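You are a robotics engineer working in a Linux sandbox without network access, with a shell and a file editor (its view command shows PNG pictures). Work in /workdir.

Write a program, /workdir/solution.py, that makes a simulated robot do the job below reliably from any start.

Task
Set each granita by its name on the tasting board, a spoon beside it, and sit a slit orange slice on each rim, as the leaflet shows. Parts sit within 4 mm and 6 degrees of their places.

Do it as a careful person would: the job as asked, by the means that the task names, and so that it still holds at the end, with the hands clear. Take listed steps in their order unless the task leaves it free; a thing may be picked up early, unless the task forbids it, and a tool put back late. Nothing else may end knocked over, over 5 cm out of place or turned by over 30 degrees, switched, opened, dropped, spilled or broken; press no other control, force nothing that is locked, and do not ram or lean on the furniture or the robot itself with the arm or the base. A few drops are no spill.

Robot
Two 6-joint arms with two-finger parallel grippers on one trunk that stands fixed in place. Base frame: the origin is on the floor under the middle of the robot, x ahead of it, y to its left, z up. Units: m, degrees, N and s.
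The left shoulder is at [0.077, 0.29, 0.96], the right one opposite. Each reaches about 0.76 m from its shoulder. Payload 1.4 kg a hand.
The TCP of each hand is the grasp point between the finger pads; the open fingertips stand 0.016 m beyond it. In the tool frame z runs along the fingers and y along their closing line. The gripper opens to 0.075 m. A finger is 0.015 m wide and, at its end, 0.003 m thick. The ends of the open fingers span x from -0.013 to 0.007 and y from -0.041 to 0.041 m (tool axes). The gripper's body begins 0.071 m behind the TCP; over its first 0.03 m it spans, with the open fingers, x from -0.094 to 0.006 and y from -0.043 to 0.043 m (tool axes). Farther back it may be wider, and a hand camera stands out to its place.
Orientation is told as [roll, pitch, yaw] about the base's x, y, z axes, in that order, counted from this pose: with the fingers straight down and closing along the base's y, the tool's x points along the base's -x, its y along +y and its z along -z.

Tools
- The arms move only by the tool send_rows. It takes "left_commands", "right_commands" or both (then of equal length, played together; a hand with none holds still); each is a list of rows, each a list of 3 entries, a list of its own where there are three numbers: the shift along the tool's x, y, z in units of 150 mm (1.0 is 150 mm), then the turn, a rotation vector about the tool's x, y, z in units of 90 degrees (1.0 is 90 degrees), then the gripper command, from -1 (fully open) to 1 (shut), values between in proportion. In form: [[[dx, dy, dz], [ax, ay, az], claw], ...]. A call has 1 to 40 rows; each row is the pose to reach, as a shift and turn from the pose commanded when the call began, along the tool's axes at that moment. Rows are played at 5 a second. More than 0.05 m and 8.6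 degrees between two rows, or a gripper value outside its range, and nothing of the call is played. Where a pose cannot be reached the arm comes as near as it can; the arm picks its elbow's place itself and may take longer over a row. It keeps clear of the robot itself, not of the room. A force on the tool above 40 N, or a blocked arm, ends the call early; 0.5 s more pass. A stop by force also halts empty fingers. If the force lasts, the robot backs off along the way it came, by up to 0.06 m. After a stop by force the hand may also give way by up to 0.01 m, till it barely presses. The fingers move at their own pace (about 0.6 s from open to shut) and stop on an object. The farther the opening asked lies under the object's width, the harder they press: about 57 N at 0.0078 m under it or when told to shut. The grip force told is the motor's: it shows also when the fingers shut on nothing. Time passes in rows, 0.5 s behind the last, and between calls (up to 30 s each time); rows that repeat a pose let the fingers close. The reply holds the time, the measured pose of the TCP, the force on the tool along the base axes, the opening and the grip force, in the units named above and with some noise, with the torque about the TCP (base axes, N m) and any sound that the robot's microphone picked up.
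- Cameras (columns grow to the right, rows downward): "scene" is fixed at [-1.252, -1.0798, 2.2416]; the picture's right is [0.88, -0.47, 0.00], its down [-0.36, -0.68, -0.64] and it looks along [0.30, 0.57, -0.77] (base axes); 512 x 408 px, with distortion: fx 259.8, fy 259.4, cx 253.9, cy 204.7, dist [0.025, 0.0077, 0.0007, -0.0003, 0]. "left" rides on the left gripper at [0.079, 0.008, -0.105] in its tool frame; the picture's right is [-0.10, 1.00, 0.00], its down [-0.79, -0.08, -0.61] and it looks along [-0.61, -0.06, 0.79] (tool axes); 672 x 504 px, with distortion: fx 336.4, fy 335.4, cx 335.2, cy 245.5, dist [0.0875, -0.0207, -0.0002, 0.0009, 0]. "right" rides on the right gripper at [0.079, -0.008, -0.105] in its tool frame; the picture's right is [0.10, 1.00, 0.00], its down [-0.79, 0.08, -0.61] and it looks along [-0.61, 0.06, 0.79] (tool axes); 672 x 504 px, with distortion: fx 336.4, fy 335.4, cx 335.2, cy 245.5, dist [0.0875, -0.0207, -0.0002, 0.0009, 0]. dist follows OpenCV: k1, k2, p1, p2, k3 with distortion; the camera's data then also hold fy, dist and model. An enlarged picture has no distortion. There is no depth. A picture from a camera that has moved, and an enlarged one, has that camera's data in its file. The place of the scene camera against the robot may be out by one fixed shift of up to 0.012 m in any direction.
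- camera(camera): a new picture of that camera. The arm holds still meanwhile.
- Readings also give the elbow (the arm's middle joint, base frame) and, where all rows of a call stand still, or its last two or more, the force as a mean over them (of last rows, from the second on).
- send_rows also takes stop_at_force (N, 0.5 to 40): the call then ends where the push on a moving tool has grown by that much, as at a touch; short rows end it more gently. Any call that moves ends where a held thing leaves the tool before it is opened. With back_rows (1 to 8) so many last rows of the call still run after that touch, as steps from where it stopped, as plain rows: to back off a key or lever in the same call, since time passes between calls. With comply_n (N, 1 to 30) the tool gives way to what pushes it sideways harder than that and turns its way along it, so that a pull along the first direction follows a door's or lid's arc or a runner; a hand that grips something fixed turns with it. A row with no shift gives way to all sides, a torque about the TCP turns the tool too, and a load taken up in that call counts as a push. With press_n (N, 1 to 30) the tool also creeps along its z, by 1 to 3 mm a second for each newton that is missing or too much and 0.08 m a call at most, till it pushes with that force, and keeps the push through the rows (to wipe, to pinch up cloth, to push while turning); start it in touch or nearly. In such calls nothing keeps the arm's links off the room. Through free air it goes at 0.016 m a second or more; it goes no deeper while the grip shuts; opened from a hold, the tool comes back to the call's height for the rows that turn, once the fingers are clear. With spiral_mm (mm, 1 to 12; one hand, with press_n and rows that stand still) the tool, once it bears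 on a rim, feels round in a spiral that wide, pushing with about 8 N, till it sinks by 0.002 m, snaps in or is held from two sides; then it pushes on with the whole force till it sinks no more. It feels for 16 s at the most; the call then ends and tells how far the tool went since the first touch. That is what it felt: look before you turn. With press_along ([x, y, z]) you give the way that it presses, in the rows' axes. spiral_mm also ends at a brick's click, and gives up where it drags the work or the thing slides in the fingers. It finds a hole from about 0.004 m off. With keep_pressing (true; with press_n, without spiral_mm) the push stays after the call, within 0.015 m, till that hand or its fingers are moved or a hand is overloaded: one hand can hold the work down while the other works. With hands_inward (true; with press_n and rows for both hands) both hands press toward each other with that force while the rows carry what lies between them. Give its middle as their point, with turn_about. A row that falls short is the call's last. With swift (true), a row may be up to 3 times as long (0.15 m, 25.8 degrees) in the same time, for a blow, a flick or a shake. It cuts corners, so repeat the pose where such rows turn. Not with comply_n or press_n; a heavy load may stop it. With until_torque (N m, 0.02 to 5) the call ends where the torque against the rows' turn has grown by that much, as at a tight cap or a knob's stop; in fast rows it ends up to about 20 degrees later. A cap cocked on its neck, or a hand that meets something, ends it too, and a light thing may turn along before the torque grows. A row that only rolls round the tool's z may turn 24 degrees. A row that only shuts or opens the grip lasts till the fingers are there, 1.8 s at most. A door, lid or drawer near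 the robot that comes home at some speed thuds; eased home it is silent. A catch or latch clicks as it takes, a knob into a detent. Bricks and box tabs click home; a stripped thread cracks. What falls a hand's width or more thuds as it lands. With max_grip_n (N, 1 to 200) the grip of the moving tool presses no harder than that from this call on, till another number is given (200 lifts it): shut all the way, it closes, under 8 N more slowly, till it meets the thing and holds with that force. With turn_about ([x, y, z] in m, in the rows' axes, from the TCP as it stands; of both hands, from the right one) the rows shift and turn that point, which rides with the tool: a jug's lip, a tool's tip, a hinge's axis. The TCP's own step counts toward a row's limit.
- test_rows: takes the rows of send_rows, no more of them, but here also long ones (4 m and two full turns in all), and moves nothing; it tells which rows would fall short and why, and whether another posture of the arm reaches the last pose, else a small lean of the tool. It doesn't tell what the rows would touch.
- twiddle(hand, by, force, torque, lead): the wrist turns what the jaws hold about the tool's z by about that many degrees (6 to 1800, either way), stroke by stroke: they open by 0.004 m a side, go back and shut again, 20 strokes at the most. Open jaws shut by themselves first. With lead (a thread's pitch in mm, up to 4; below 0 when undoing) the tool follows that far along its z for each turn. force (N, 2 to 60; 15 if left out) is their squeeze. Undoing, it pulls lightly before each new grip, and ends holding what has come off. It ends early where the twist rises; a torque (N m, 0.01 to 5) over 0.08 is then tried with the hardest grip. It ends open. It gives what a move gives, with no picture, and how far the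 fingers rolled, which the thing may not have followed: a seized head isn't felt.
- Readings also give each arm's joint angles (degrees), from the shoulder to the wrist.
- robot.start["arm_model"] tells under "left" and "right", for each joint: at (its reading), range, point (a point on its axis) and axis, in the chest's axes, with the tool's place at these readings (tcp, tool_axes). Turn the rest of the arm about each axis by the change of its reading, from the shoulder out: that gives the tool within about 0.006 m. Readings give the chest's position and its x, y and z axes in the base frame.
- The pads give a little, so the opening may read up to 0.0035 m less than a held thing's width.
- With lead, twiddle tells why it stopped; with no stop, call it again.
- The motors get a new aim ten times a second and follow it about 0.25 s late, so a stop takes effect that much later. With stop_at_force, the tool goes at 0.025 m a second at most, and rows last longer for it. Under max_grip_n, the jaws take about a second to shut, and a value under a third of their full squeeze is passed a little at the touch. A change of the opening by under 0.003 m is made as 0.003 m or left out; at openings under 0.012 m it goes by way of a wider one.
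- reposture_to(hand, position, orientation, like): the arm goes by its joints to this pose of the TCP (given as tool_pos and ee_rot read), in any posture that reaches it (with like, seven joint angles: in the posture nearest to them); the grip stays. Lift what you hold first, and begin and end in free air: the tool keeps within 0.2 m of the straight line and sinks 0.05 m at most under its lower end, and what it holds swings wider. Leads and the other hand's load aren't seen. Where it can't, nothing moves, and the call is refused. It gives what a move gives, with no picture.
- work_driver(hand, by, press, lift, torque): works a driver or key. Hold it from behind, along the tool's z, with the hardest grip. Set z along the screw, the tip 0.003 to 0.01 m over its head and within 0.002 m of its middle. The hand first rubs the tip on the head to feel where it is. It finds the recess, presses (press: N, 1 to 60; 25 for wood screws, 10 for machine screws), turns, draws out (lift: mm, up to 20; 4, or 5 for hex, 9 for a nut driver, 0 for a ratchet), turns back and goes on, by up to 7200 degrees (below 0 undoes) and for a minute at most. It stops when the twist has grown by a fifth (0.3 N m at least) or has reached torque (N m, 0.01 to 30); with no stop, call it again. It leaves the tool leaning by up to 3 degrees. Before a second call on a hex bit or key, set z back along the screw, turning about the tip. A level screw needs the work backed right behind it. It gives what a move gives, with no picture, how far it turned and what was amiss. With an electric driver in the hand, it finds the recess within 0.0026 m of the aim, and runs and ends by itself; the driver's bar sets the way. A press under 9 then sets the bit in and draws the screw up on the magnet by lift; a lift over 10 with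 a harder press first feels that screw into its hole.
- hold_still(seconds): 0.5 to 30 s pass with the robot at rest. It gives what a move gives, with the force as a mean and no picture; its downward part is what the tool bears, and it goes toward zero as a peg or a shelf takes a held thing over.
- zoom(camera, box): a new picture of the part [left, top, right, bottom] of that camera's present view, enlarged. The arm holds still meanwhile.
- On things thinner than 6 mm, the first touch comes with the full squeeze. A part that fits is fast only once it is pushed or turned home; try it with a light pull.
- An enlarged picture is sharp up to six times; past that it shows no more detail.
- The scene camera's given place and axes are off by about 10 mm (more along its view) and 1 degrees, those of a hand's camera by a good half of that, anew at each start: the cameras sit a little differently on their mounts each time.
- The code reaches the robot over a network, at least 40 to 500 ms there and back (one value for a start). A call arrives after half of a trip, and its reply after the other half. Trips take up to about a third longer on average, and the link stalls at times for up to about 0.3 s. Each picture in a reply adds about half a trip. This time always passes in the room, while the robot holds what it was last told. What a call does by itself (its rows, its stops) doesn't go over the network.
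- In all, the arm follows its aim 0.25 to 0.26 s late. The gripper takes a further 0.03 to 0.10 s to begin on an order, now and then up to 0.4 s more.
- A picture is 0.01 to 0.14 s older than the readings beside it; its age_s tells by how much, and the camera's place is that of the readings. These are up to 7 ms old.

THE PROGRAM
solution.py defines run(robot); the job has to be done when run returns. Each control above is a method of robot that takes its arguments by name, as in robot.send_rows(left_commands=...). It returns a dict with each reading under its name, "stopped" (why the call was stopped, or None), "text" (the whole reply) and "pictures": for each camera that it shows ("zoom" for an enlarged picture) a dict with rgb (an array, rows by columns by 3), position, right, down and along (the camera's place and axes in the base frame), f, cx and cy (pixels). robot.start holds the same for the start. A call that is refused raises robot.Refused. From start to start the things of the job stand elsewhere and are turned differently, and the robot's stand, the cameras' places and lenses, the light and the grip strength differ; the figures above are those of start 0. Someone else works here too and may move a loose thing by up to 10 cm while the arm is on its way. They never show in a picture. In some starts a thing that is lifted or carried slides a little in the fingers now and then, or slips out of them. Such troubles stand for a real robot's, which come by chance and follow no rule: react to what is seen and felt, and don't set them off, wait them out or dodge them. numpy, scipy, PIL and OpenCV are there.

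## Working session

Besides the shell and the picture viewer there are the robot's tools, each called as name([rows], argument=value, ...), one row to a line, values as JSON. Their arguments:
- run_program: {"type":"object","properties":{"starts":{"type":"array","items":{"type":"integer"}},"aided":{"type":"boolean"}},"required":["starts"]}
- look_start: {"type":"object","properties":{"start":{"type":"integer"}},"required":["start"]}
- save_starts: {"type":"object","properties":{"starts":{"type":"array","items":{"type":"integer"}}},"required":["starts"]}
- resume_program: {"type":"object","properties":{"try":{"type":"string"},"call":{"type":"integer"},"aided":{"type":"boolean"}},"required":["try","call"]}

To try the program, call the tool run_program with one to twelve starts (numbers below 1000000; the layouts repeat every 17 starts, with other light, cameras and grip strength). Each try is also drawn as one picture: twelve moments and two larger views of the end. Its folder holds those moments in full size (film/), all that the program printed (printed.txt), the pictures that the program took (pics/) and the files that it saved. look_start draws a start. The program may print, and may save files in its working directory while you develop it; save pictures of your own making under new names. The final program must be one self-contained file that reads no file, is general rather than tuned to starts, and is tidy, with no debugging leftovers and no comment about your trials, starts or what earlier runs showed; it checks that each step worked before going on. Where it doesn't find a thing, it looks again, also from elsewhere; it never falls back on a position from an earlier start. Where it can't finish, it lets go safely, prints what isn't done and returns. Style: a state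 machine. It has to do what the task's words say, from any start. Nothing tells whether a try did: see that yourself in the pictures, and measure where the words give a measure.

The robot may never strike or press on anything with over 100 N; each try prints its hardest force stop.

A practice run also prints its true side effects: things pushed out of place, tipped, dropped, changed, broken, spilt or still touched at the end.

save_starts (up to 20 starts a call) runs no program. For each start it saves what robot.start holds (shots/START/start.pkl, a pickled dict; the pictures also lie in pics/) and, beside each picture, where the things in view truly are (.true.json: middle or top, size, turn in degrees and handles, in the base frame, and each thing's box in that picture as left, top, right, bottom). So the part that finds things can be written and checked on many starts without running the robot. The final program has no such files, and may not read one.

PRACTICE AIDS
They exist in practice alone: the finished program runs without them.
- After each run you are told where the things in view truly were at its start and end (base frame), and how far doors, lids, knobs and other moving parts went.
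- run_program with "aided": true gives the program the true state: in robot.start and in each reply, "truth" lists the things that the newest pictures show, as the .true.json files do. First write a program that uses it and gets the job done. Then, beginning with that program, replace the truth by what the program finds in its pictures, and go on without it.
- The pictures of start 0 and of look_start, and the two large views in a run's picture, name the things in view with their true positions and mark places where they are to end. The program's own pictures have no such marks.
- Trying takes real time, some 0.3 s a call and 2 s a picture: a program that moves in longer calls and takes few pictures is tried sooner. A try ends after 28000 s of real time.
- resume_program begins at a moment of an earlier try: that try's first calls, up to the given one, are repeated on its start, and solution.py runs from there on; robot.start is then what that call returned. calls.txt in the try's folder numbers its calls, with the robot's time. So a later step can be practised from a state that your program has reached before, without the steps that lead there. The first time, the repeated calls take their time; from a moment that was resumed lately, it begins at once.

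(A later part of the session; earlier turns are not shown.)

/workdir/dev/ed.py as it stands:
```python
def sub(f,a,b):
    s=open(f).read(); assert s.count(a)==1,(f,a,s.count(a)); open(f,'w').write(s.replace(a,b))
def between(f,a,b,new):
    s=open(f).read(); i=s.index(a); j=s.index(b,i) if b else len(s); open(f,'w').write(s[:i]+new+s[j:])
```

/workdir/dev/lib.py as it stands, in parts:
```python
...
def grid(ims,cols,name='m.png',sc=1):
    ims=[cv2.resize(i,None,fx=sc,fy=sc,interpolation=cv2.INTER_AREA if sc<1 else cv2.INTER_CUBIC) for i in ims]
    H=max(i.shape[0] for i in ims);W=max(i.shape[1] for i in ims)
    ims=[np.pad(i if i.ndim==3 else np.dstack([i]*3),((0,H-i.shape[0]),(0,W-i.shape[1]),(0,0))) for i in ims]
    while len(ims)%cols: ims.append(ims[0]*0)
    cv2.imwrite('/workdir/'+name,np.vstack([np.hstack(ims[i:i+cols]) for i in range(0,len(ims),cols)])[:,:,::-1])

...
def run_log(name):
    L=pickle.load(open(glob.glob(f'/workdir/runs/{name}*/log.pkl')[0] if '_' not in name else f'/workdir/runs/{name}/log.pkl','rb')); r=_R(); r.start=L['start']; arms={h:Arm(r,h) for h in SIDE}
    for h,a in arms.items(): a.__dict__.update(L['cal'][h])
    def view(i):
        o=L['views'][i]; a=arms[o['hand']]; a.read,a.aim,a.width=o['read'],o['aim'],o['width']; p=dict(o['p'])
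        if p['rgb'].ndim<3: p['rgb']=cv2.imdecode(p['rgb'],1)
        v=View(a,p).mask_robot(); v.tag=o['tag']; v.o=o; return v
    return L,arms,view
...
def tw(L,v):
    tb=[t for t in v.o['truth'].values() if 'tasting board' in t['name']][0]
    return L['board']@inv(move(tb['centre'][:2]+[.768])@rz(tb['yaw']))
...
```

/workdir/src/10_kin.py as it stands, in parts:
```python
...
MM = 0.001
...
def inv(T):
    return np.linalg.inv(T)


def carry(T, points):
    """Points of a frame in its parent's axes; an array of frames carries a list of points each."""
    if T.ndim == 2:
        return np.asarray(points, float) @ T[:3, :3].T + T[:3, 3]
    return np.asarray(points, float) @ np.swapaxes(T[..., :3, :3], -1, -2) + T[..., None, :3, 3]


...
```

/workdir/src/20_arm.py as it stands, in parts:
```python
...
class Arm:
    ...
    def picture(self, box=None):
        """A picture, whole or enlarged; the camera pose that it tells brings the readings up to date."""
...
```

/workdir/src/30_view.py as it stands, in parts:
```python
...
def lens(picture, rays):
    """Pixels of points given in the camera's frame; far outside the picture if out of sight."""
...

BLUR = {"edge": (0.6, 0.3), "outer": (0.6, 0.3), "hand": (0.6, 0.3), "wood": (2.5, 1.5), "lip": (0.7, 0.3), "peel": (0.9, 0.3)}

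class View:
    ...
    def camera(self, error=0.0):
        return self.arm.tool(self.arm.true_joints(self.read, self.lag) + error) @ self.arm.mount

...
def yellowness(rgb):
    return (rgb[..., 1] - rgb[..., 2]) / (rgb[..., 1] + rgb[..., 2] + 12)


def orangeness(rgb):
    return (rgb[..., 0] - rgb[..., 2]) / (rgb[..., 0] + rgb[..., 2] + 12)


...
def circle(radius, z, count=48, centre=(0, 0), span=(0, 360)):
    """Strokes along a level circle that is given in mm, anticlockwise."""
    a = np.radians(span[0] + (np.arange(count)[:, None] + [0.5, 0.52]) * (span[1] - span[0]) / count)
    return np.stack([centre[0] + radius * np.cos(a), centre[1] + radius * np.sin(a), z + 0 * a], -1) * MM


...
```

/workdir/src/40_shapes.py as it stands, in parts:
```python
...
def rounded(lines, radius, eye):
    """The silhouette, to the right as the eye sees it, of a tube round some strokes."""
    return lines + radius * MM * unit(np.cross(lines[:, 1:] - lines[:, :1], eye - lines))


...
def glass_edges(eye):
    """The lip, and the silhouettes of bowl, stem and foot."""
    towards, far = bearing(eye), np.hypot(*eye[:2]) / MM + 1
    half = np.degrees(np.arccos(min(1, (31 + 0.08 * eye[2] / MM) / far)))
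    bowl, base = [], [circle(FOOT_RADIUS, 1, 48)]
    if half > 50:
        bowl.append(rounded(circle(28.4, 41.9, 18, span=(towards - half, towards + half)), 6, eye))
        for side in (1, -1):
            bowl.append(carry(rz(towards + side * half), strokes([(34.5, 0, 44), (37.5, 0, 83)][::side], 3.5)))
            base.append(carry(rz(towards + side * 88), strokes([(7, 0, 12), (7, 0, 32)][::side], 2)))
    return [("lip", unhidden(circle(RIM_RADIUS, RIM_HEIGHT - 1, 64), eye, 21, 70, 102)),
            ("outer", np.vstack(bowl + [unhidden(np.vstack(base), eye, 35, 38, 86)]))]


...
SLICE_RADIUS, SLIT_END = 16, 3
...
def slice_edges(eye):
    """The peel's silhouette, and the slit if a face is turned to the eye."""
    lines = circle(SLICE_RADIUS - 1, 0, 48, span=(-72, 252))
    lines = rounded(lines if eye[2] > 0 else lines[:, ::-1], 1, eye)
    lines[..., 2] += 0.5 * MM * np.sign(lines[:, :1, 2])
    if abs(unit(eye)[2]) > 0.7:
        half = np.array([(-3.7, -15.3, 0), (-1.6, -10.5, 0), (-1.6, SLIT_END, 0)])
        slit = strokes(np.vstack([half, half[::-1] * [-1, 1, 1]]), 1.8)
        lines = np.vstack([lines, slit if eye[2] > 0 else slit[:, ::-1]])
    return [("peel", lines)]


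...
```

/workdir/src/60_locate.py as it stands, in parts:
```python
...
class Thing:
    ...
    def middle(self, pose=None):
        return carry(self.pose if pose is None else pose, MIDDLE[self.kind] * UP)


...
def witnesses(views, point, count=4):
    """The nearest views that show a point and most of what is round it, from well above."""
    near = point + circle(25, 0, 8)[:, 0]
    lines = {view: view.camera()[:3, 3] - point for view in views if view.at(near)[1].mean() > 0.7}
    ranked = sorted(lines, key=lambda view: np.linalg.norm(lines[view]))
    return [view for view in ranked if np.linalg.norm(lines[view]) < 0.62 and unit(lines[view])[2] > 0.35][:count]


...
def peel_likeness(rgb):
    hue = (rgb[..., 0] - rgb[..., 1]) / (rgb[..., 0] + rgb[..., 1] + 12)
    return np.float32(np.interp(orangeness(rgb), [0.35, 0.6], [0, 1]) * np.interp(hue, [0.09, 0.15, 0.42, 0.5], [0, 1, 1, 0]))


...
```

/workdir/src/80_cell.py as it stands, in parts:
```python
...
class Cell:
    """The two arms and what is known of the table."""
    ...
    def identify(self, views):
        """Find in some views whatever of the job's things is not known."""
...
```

```bash
cd /workdir && awk '/known/{f=1} f' runs/015_start8/log.txt | sed 's/ \+/ /g; s/ y-\?[0-9]* t/ t/' | grep -v "~" | sed -n '2,6p'; grep "find slice\|inspect" runs/015_start8/log.txt | sed 's/ \+/ /g; s/ y-\?[0-9]* t/ t/' | head -12; cat > dev/f5.py <<'E'
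exec(open('dev/lib.py').read())
ims=[]
for r in '48':
    L,arms,view=run_log('015_start'+r); V=[view(i) for i,o in enumerate(L['views']) if o['tag'].startswith('take_stock')][:12]
    W=tw(L,V[-1]); t=[t for t in V[-1].o['truth'].values() if 'rail' in t['name']][0]; c=carry(W,t['centre'])
    for v in witnesses(V,c):
        u=lens(v.picture,carry(inv(v.camera()),c)).astype(int); P=lambda im:cv2.copyMakeBorder(im,99,99,99,99,0)[u[1]+99-70:u[1]+99+70,u[0]:u[0]+198][::-1,::-1]
        ims.append(np.vstack([P(v.picture['rgb']),P(np.dstack([v.peel*255]*3).astype(np.uint8))]))
grid(ims,4,sc=1.6)
E
python3 dev/f5.py
```

```text
 inspect slice [55, 56] m0.62 s1.00 [ 2.5 2.4 -0.4 -1.7 -0.2 -2. ] [-120.2 -188.6 13. ] yaw-127.7 tilt86.8 roll-1.3 | true [-117.3 -189. 13. ] t90
 xrun slice [57] m0.68 s1.00 [ 0.2 -0.2 -0.4 0.1 0. -0. ] [-120. -188.9 12.7] yaw-127.7 tilt86.9 roll-1.3 | true [-117.3 -189. 13. ] t90
 grip w2.2 f6.0
 xrun slice [60] m0.52 s0.48 [-0.8 0.7 -1.1 0.1 0. 0. ] [-118.5 -188. 22.2] yaw-127.7 tilt86.8 roll-1.1 | true [-118.3 -189. 22. ] t93
 inspect slice [62, 63] m0.62 s1.00 [ 0.6 0.9 -1.9 -0.3 0. -0.1] [-119. -190.2 13.7] yaw-127.7 tilt86.5 roll-1.5 | true [-117.4 -191. 13. ] t90
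 inspect glass [36, 37] m0.69 s1.00 [-0.4 -0.5 1.7 0.8 0.1 -0. ] [322. 2.4 36.3] yaw88.7 tilt0.1 | true [322.1 3.4 35. ] t0
 find slice 0.61 [-119.1 -186.3 10.5] yaw-127.4 tilt88.5 roll0.7 | true [-117.3 -189. 13. ] t90
 find slice 0.55 [-205.1 -119.9 11.4] yaw-126.6 tilt89.8 roll0.5 | true [-204.2 -123.5 13. ] t90
 find slice 0.52 [-147.5 -164. 10.1] yaw-127.6 tilt89.7 roll0.7 | true [-146.9 -167.5 13. ] t90
 find slice 0.39 [-176.4 -141.9 10.4] yaw-126.1 tilt88.8 roll0.7 | true [-175.6 -145. 13. ] t90
 inspect slice [38, 39] m0.49 s1.00 [ 1.1 1.3 -1.3 4.7 -2.5 1.9] [-147.2 -165.6 11.4] yaw-130.2 tilt94.4 roll2.5 | true [-146.9 -167.5 13. ] t90
 inspect slice [38, 39, 40] m0.50 s1.00 [ 1. 1.3 -1.3 4.7 -2.5 1.9] [-147.1 -165.5 11.5] yaw-130.2 tilt94.4 roll2.5 | true [-146.9 -167.5 13. ] t90
 inspect slice [41, 42] m0.47 s1.00 [ 1.1 1.7 -1. 5.6 -4.3 2.6] [-176.2 -143.4 12. ] yaw-130.5 tilt94.6 roll3.1 | true [-175.6 -145. 13. ] t90
 inspect slice [41, 42, 43] m0.47 s1.00 [ 1.2 1.8 -1.5 5.9 -4.8 2.8] [-175.9 -143.8 12.2] yaw-131.0 tilt94.8 roll3.3 | true [-175.6 -145. 13. ] t90
 find slice 0.60 [-119.2 -186.5 10.3] yaw52.5 tilt91.5 roll0.1 | true [-117.3 -189. 13. ] t90
 find slice 0.58 [-204.3 -119.5 11.4] yaw52.3 tilt88.8 roll-0.0 | true [-204.2 -123.5 13. ] t90
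 find slice 0.52 [-147.6 -164.1 10.3] yaw-127.7 tilt89.7 roll0.0 | true [-146.9 -167.5 13. ] t90
```

View /workdir/m.png

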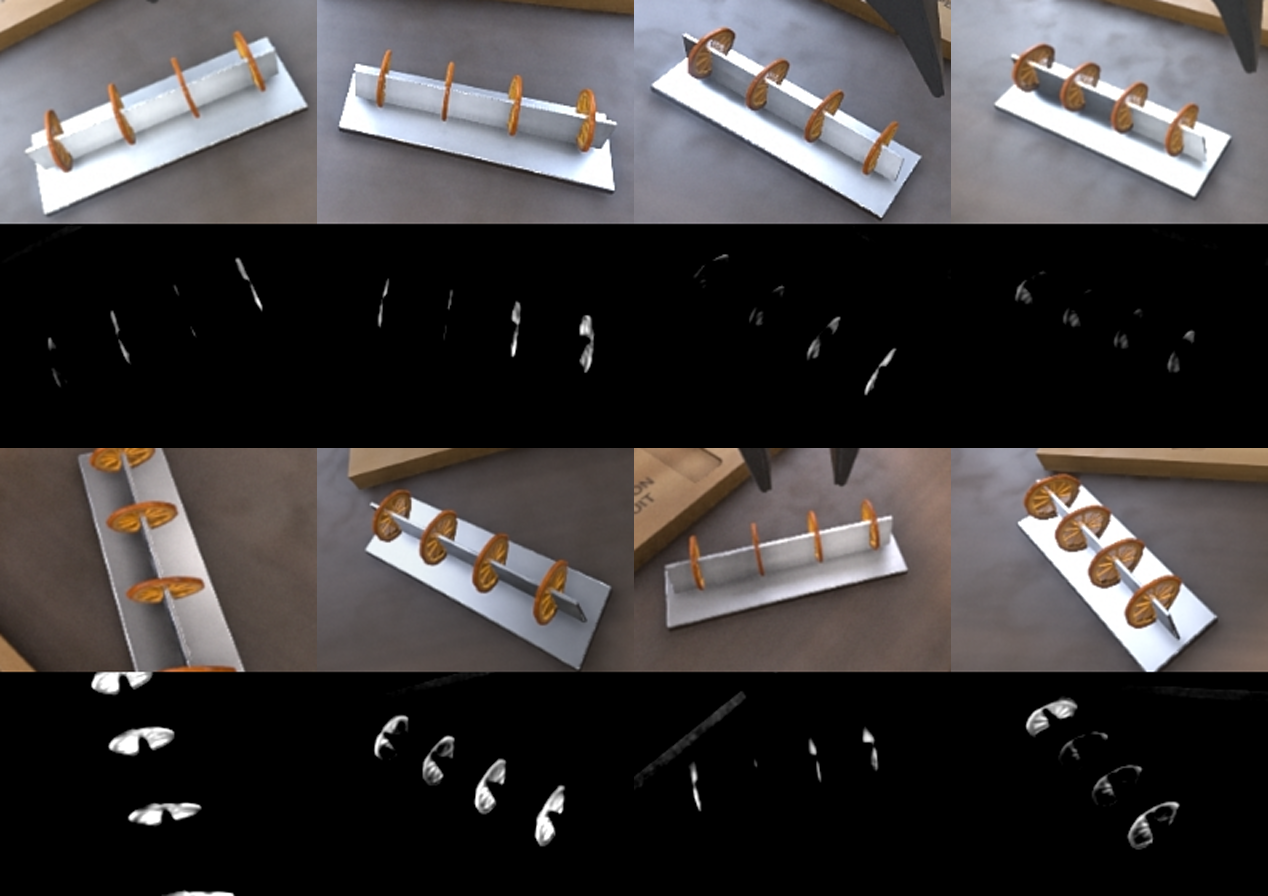

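```bash
cd /workdir && python3 - <<'E'
exec(open('dev/ed.py').read())
sub('src/40_shapes.py',"lines = circle(SLICE_RADIUS - 1, 0, 48","lines = circle(SLICE_RADIUS - 1.2, 0, 48")
sub('src/40_shapes.py',"lines[..., 2] += 0.5 * MM","lines[..., 2] += 0.15 * MM")
sub('src/40_shapes.py',"""        bowl.append(rounded(circle(28.4, 41.9, 18, span=(towards - half, towards + half)), 6, eye))
""","""        span = (towards - half, towards + half - 360 * (eye[2] < 0.036))
        bowl.append(rounded(circle(28.4, 41.9, 18, span=span), 6, eye))
""")
sub('src/30_view.py','"peel": (0.9, 0.3)','"peel": (0.9, 0.35)')
sub('src/60_locate.py',"""    hue = (rgb[..., 0] - rgb[..., 1]) / (rgb[..., 0] + rgb[..., 1] + 12)
    return np.float32(np.interp(orangeness(rgb), [0.35, 0.6], [0, 1]) * np.interp(hue, [0.09, 0.15, 0.42, 0.5], [0, 1, 1, 0]))
""","""    \"\"\"How far small patches stand out in orange from what is round them, up to 1.\"\"\"
    redness = (rgb[..., 0] - rgb[..., 1]) / (rgb[..., 0] + rgb[..., 1] + 12)
    tint = np.float32(np.maximum(orangeness(rgb) + redness, 0.12))
    tint -= cv2.morphologyEx(cv2.blur(tint, (5, 5)), cv2.MORPH_OPEN, np.ones((41, 41)))
    return np.float32(np.interp(tint, [0.08, 0.4], [0, 1]) * np.interp(yellowness(rgb), [0, 0.08], [0, 1]))
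""")
E
cat > dev/id.py <<'E'
exec(open('dev/lib.py').read())
NAME=dict(spoon='tasting spoon',glass='granita',slice='slit',rail='garnish rail',rest='spoon rest')
for r in sys.argv[1:]:
    L,arms,view=run_log(r); idx=[i for i,o in enumerate(L['views']) if o['tag'].startswith('take_stock') and 'dist' in o['p']]; V=[view(i) for i in idx if i<idx[0]+12]
    W=tw(L,V[-1]); c=Cell.__new__(Cell); c.board=Thing('board',L['board']); c.things=[]; o=[r]
    def admit(finds,count,t0=[0]):
        s=''
        for sc,t in finds[:count+1]:
            ok=min(np.linalg.norm(carry(W,u['centre'])-t.middle()) for u in V[-1].o['truth'].values() if NAME[t.kind] in u['name'])<.012
            s+=' %s%d'%('' if ok else 'x',100*sc)
            if ok and t.kind!='slice': c.things.append(t)
        o.append((finds[0][1].kind[:2] if finds else '-')+s+' (%.0fs)'%(time.time()-T[0])); T[0]=time.time()
    c.admit=admit; T=[time.time()]; c.identify(V); print(' | '.join(o),flush=True)
E
(python3 dev/id.py 015_start{0,1,2,3,4} > /tmp/a.txt &  python3 dev/id.py 015_start{5,6,7,8,10} > /tmp/b.txt; wait; cat /tmp/a.txt /tmp/b.txt)
```

```text
015_start0 | gl 56 55 50 48 x21 (2s) | ra 59 x57 (7s) | re 59 x54 (5s) | sp 64 63 62 61 x44 (18s) | sl 82 80 79 75 (0s) | sl 83 81 78 74 x33 (2s)
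015_start1 | gl 50 44 42 x18 x17 (2s) | ra 57 x45 (7s) | re 50 x44 (5s) | sp 61 55 54 51 x45 (17s) | sl 82 81 80 61 (0s) | sl 80 79 79 79 x28 (1s)
015_start2 | gl 56 50 49 38 x21 (3s) | ra 60 x52 (8s) | re x59 56 (5s) | sp 63 61 60 59 x42 (20s) | sl 79 76 74 69 (0s) | sl 78 74 70 70 x42 (2s)
015_start3 | gl 49 48 44 43 x18 (2s) | ra 48 x47 (8s) | re 63 x46 (5s) | sp 56 51 50 48 x30 (17s) | sl 83 83 81 77 (0s) | sl 83 82 81 77 x43 (2s)
015_start4 | gl 67 54 54 52 x21 (2s) | ra 67 x56 (7s) | re 58 x54 (5s) | sp 62 61 57 51 x36 (16s) | sl 81 76 75 68 (0s) | sl 80 79 76 72 x45 (2s)
015_start5 | gl 57 54 47 42 x16 (2s) | ra 57 x52 (7s) | re 61 x52 (5s) | sp 63 59 55 54 x47 (18s) | sl 83 81 77 74 (0s) | sl 78 77 73 73 x41 (2s)
015_start6 | gl 57 54 50 48 x19 (2s) | ra 59 x51 (8s) | re 64 x59 (5s) | sp 57 52 49 45 x38 (20s) | sl 82 79 79 79 (0s) | sl 80 79 75 73 x42 (2s)
015_start7 | gl 59 48 46 x21 x16 (2s) | ra 56 x53 (8s) | re 58 x52 (5s) | sp 64 64 56 53 x41 (19s) | sl 82 80 77 76 (0s) | sl 84 79 78 76 x45 (2s)
015_start8 | gl 56 55 51 39 x16 (2s) | ra 57 x56 (8s) | re 59 x54 (4s) | sp 61 61 61 58 x33 (18s) | sl 81 81 77 75 (0s) | sl 81 81 78 78 x60 (2s)
015_start10 | gl 61 60 55 55 x20 (2s) | ra 57 x57 (7s) | re 58 x47 (4s) | sp 54 52 52 51 x42 (15s) | sl 81 79 79 78 (0s) | sl 81 77 77 x44 x43 (2s)
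```

```bash
cd /workdir && grep -v "~" runs/015_start8/log.txt | sed 's/ \+/ /g; s/ y-\?[0-9]* t/ t/' | tail -9 | cut -c1-130; cat > dev/f5.py <<'E'
exec(open('dev/lib.py').read())
ims=[]
for r in '17':
    L,arms,view=run_log('015_start'+r); V=[view(i) for i,o in enumerate(L['views']) if o['tag'].startswith('take_stock')][:12]
    W=tw(L,V[-1])
    for t in V[-1].o['truth'].values():
        if 'granita' in t['name']:
            c=carry(W,t['centre']); print(r,t['name'],carry(inv(L['board']),c)/MM,[V.index(v) for v in witnesses(V,c,9)])
    ims+=[v.picture['rgb'][::-1,::-1] for v in V[3:6]]
grid(ims,3,sc=.6)
E
python3 dev/f5.py; grep "find glass" runs/015_start1/log.txt | cut -c1-60 | head -3
```

```text
 grip w2.9 f2.5
 xrun slice [70] m0.59 s0.54 [-0.1 -0.2 -0.1 0.1 -0.2 -0. ] [-204.5 -121.3 16.9] yaw-129.3 tilt90.4 roll1.6 | true [-203.2 -124.5 
 inspect slice [71, 72] m0.56 s1.00 [-0.1 0.9 0.1 3.5 -2. 0.7] [-176.4 -142.9 11.9] yaw-129.3 tilt90.6 roll1.2 | true [-175.6 -146
 xrun slice [73] m0.65 s1.00 [ 0.5 -0.4 -0.6 0. -0. -0. ] [-176.3 -143.7 11.5] yaw-129.3 tilt90.6 roll1.2 | true [-175.6 -146. 13.
 grip w2.6 f1.8
 xrun slice [76] m0.54 s0.54 [-0.3 0.1 1. 0.1 -0.1 0. ] [-176.6 -142.3 21. ] yaw-129.4 tilt90.8 roll1.2 | true [-176.6 -144.9 22. 
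 inspect slice [78, 79] m0.45 s1.00 [ 0.3 -1.5 1. 2.4 -3.7 1.6] [-177.4 -142.5 10.4] yaw-133.1 tilt93.1 roll2.7 | true [-176.6 -14
 inspect slice [78, 79, 80] m0.61 s1.00 [-0.1 -0.2 0.8 0.2 -1.5 1. ] [-177. -142.3 11.7] yaw-130.8 tilt90.8 roll2.2 | true [-176.6
[259] finish slice
1 passion fruit granita [460.65 -66.74  35.  ] []
1 raspberry granita [-342.39   34.97   35.  ] [10, 9, 8, 2, 0]
1 mint granita [330.19 157.6   35.  ] [4]
1 coffee granita [-387.8   -95.07   35.  ] [9, 8, 1]
7 passion fruit granita [ 309. -122.   35.] [4, 3, 0, 7, 8]
7 raspberry granita [-366.  114.   35.] [11, 1]
7 mint granita [346. 122.  35.] [5]
7 coffee granita [-340.  -56.   35.] [11, 9, 1, 2]
    find glass mint 0.50 [330.  159.1  38. ] yaw135.3 tilt0.
    find glass coffee 0.44 [-389.   -97.2   35.7] yaw135.3 t
    find glass raspberry 0.42 [-344.1   32.6   34.9] yaw135.
```

View /workdir/m.png

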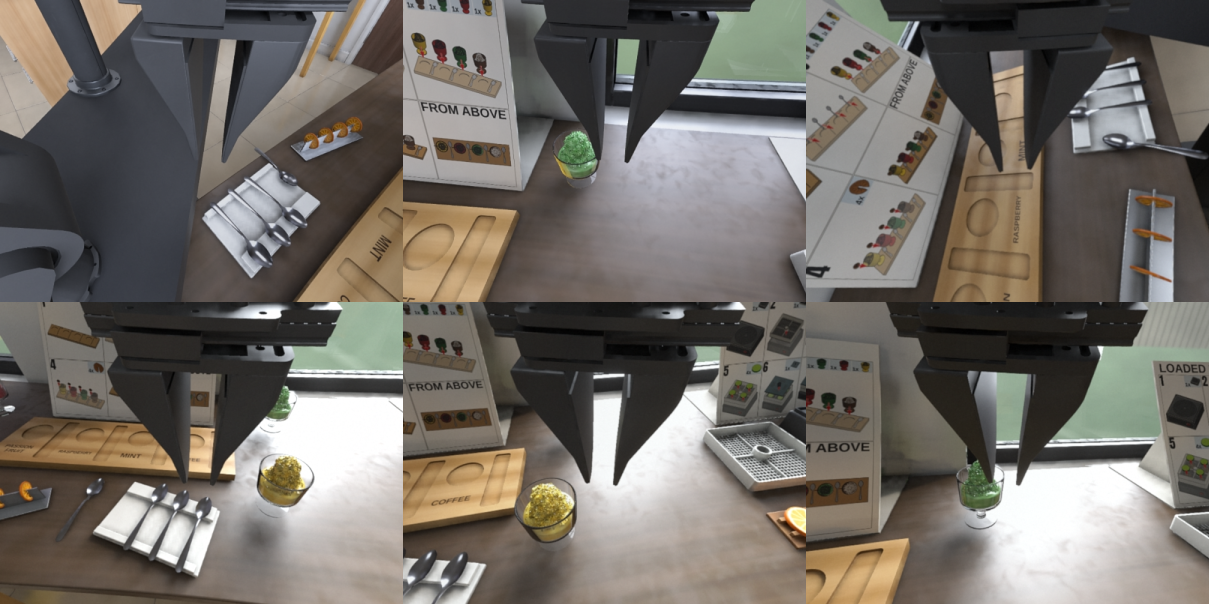

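```bash
cd /workdir && sed -n 27,566p runs/014_start17/log.txt | grep "~ lay\|inspect\|==>\|\] pick\|put board\|look_in" | sed 's/ \+/ /g; s/inspect spoon \[[0-9, ]*\] m/I /; s/look_in_hand spoon \[[0-9]*\] m/H /; s/ s[01]\.[0-9]* / /' | cut -c1-125 | head -48; grep "inspect spoon" runs/014_start17/log.txt | sed 's/.*\] \[//; s/ \+/ /g' | awk '$2>-12 && $2<12' | cut -c1-70 | awk 'NR%2' | head -24
```

```text
 I 0.81 [-0.6 0.5 0.2 -1.7 -0.2 0.1] [ 181.9 -183.3 1.1] yaw83.5 tilt1.4 | true [ 184. -181. 0.] y84 t2
[92] pick spoon the raspberry spoon right
 H 0.89 [-1.1 -0.3 0.2 0.6 0.3 0.1] [ 182.6 -184.4 22. ] yaw83.7 tilt0.8 | true [ 184. -181. 21.] y84 t2
 H 0.88 [ 1. -0.1 -0. -0.5 -0.6 -0.1] [-25.1 0.3 12.5] yaw89.7 tilt0.7 | true [-26. 0. 11.] y90 t1
 put board [40] m0.85 [ 0.5 0. -0.3 -0.1 -0. -0.1] 
 ~ lay [-1.6 0.4 -2.7] > [-0. -0. -1.1] [-0.1 0.1 0.3] 1
 ~ lay [3.5 1.2 3.8] > [3.7 1.3 3.7] [ 0.4 -0.7 -0.2] 3
 I 0.87 [ 3.4 1.5 1.7 1.1 -0.8 -0.2] [-27.4 3.3 1.7] yaw89.8 tilt1.3 | true [-27. 3. 0.] y90 t2
 ==> the raspberry spoon not done
 I 0.85 [-0.6 1.4 0.3 0.4 -0.2 0.1] [ 102.3 -174.4 1.6] yaw83.6 tilt1.1 | true [ 105. -173. 0.] y84 t2
[137] pick spoon the mint spoon right
 H 0.92 [ 0.4 0.3 0.6 -1.2 0.4 0.5] [ 103.5 -173.7 23.1] yaw84.0 tilt1.4 | true [ 104. -171. 21.] y85 t2
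 H 0.88 [ 0.6 -0. -0.6 -0.5 -0.1 0.1] [90.4 0.6 13.5] yaw89.9 tilt0.7 | true [91. 2. 12.] y90 t2
 put board [47] m0.74 [-0.4 0.4 0. -0. 0.1 0. ] 
 ~ lay [-1.2 -1.2 -1.2] > [ 0.8 -0.6 -1.3] [ 0.2 -0.1 0.1] 4
 ~ lay [0.3 0.5 3. ] > [2.1 1.3 3.1] [ 0.2 -0.7 0.1] 3
 I 0.86 [ 3.4 1.2 1.8 0.4 -0.7 0.2] [88.8 3.4 1.8] yaw90.2 tilt0.8 | true [89. 4. 0.] y91 t2
 ==> the mint spoon not done
 I 0.85 [-0.3 0.3 -0. -0.1 0.2 -0. ] [88.5 3.1 1.8] yaw90.2 tilt0.6 | true [89. 4. 0.] y91 t2
[181] pick spoon the mint spoon right
 H 0.89 [ 2.5 -0.2 -4.8 -0.8 1.4 0.6] [88.1 6.1 19.7] yaw90.9 tilt0.7 | true [89. 9. 17.] y91 t3
 H 0.88 [ 1.5 -0.2 -1.4 -0.6 0.3 -0.4] [90. 1. 11.] yaw89.8 tilt0.8 | true [91. 3. 9.] y90 t2
 put board [54] m0.73 [-0.8 0.3 0.6 -0. 0. 0.1] 
 ~ lay [3.3 0.8 4.7] > [ 0.1 -0.6 -0.4] [-0.3 0.1 0. ] 3
 ~ lay [1. 0. 1.7] > [ 2. -0. 1.5] [ 0.2 -0.5 -0.1] 3
 I 0.85 [ 3.3 1. 1.7 0.5 -0.6 -0.2] [89.1 3.2 1.7] yaw89.8 tilt0.8 | true [89. 4. 0.] y90 t2
 ==> the mint spoon not done
 I 0.86 [-0.5 0.2 -0.4 -0.1 0.1 0. ] [-27.7 2.8 1.2] yaw89.8 tilt1.2 | true [-27. 3. 0.] y90 t2
[230] pick spoon the raspberry spoon right
 H 0.89 [ 0.1 -0.3 0.1 0.5 0.1 0.1] [-26.2 0.2 18. ] yaw90.1 tilt1.4 | true [-26. 0. 16.] y91 t1
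 H 0.85 [ 0.2 -0.1 -0.2 0.2 0.1 -0.1] [-25.5 -0.6 14.8] yaw89.9 tilt0.4 | true [-25. 0. 14.] y90 t2
 put board [61] m0.83 [-0.3 0.1 -0.2 -0.1 0. -0. ] 
 ~ lay [-2.1 -2.3 -3.4] > [-0.8 -0.4 -0.4] [-0.1 0.1 -0.3] 4
 ~ lay [-0.9 -0.5 1.8] > [3.8 1.6 2.4] [ 0.6 -0.9 0.3] 3
 I 0.86 [ 4. 3. 1.5 1.1 -0.8 0.5] [-28.9 3.9 1.5] yaw90.5 tilt1.3 | true [-28. 4. 0.] y91 t2
 ==> the raspberry spoon not done
 I 0.83 [-0.4 0.4 0.4 0.2 -0.2 0.1] [ 142.4 -178.8 1.4] yaw83.6 tilt1.1 | true [ 144. -177. 0.] y84 t2
[285] pick spoon the coffee spoon right
 H 0.92 [-0.6 0.1 0.3 -0.5 0.1 0.1] [ 144. -180.9 20.8] yaw83.6 tilt1.0 | true [ 145. -178. 19.] y84 t2
 H 0.93 [ 0. -0.2 -0. 0.2 -0.2 -0. ] [205.6 0.5 15.1] yaw90.1 tilt0.2 | true [206. 3. 13.] y91 t1
 put board [68] m0.78 [-0.8 0. 0.2 -0.1 -0. 0.1] 
 ~ lay [ 1.9 -0.5 2.7] > [-0.4 0.6 -0.1] [ 0. 0.1 -0. ] 2
 ~ lay [-0.3 -0.9 2.7] > [ 0.7 -0.9 2.4] [ 0. -0.4 -0. ] 3
 I 0.81 [ 2.4 0.3 1.4 0.4 -0.8 0.2] [205.7 2.3 1.4] yaw90.2 tilt0.9 | true [206. 4. 0.] y91 t2
 ==> the coffee spoon DONE
 I 0.85 [-0.4 -2. -0.1 -2.5 -0.1 0.1] [ 65. -170.3 1.7] yaw83.5 tilt1.5 | true [ 65. -169. 0.] y84 t2
[326] pick spoon the passion fruit spoon left
 H 0.92 [-0.5 -0.2 0.8 1. -0.6 0.5] [ 64.1 -171. 24.1] yaw84.1 tilt1.5 | true [ 65. -169. 22.] y84 t2
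-27.4 3.3 1.7] yaw89.8 tilt1.3 | true [-27. 3. 0.] y90 t2
88.5 3.1 1.8] yaw90.2 tilt0.6 | true [89. 4. 0.] y91 t2
-27.7 2.8 1.2] yaw89.8 tilt1.2 | true [-27. 3. 0.] y90 t2
205.7 2.3 1.4] yaw90.2 tilt0.9 | true [206. 4. 0.] y91 t2
-141.9 5. 1.3] yaw89.8 tilt1.1 | true [-141. 3. 0.] y90 t2
-141.9 4.5 1.1] yaw90.5 tilt1.1 | true [-141. 3. 0.] y91 t2
88.9 3.4 1.5] yaw89.9 tilt0.7 | true [90. 4. 0.] y90 t2
89. 4.2 1.7] yaw90.1 tilt0.6 | true [90. 4. 0.] y91 t2
-29.2 4. 1. ] yaw90.5 tilt1.2 | true [-28. 3. 0.] y91 t2
-142.1 4.8 0.9] yaw90.3 tilt0.9 | true [-142. 3. 0.] y91 t2
-142.7 6. 1. ] yaw90.5 tilt1.0 | true [-142. 3. 0.] y91 t2
-142.3 4.1 0.8] yaw90.1 tilt1.0 | true [-142. 1. 0.] y91 t2
88.8 5.8 1.6] yaw89.9 tilt0.7 | true [89. 6. 0.] y90 t2
-142.9 4. 1.1] yaw90.4 tilt1.1 | true [-142. 1. 0.] y91 t2
-142.3 3.8 1.1] yaw90.1 tilt1.1 | true [-142. 1. 0.] y91 t2
-141.8 6.4 1.1] yaw90.3 tilt1.1 | true [-141. 4. 0.] y91 t2
-141.8 4.7 0.9] yaw90.7 tilt1.1 | true [-141. 2. 0.] y91 t2
-141.2 6.9 1.2] yaw91.1 tilt1.2 | true [-142. 4. 0.] y92 t2
-139.6 6.2 1.2] yaw90.9 tilt1.0 | true [-140. 4. 0.] y91 t2
-140.9 5.6 1.1] yaw90.2 tilt1.1 | true [-142. 3. 0.] y91 t2
-140.3 4.6 0.9] yaw90.5 tilt1.1 | true [-141. 2. 0.] y91 t2
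```

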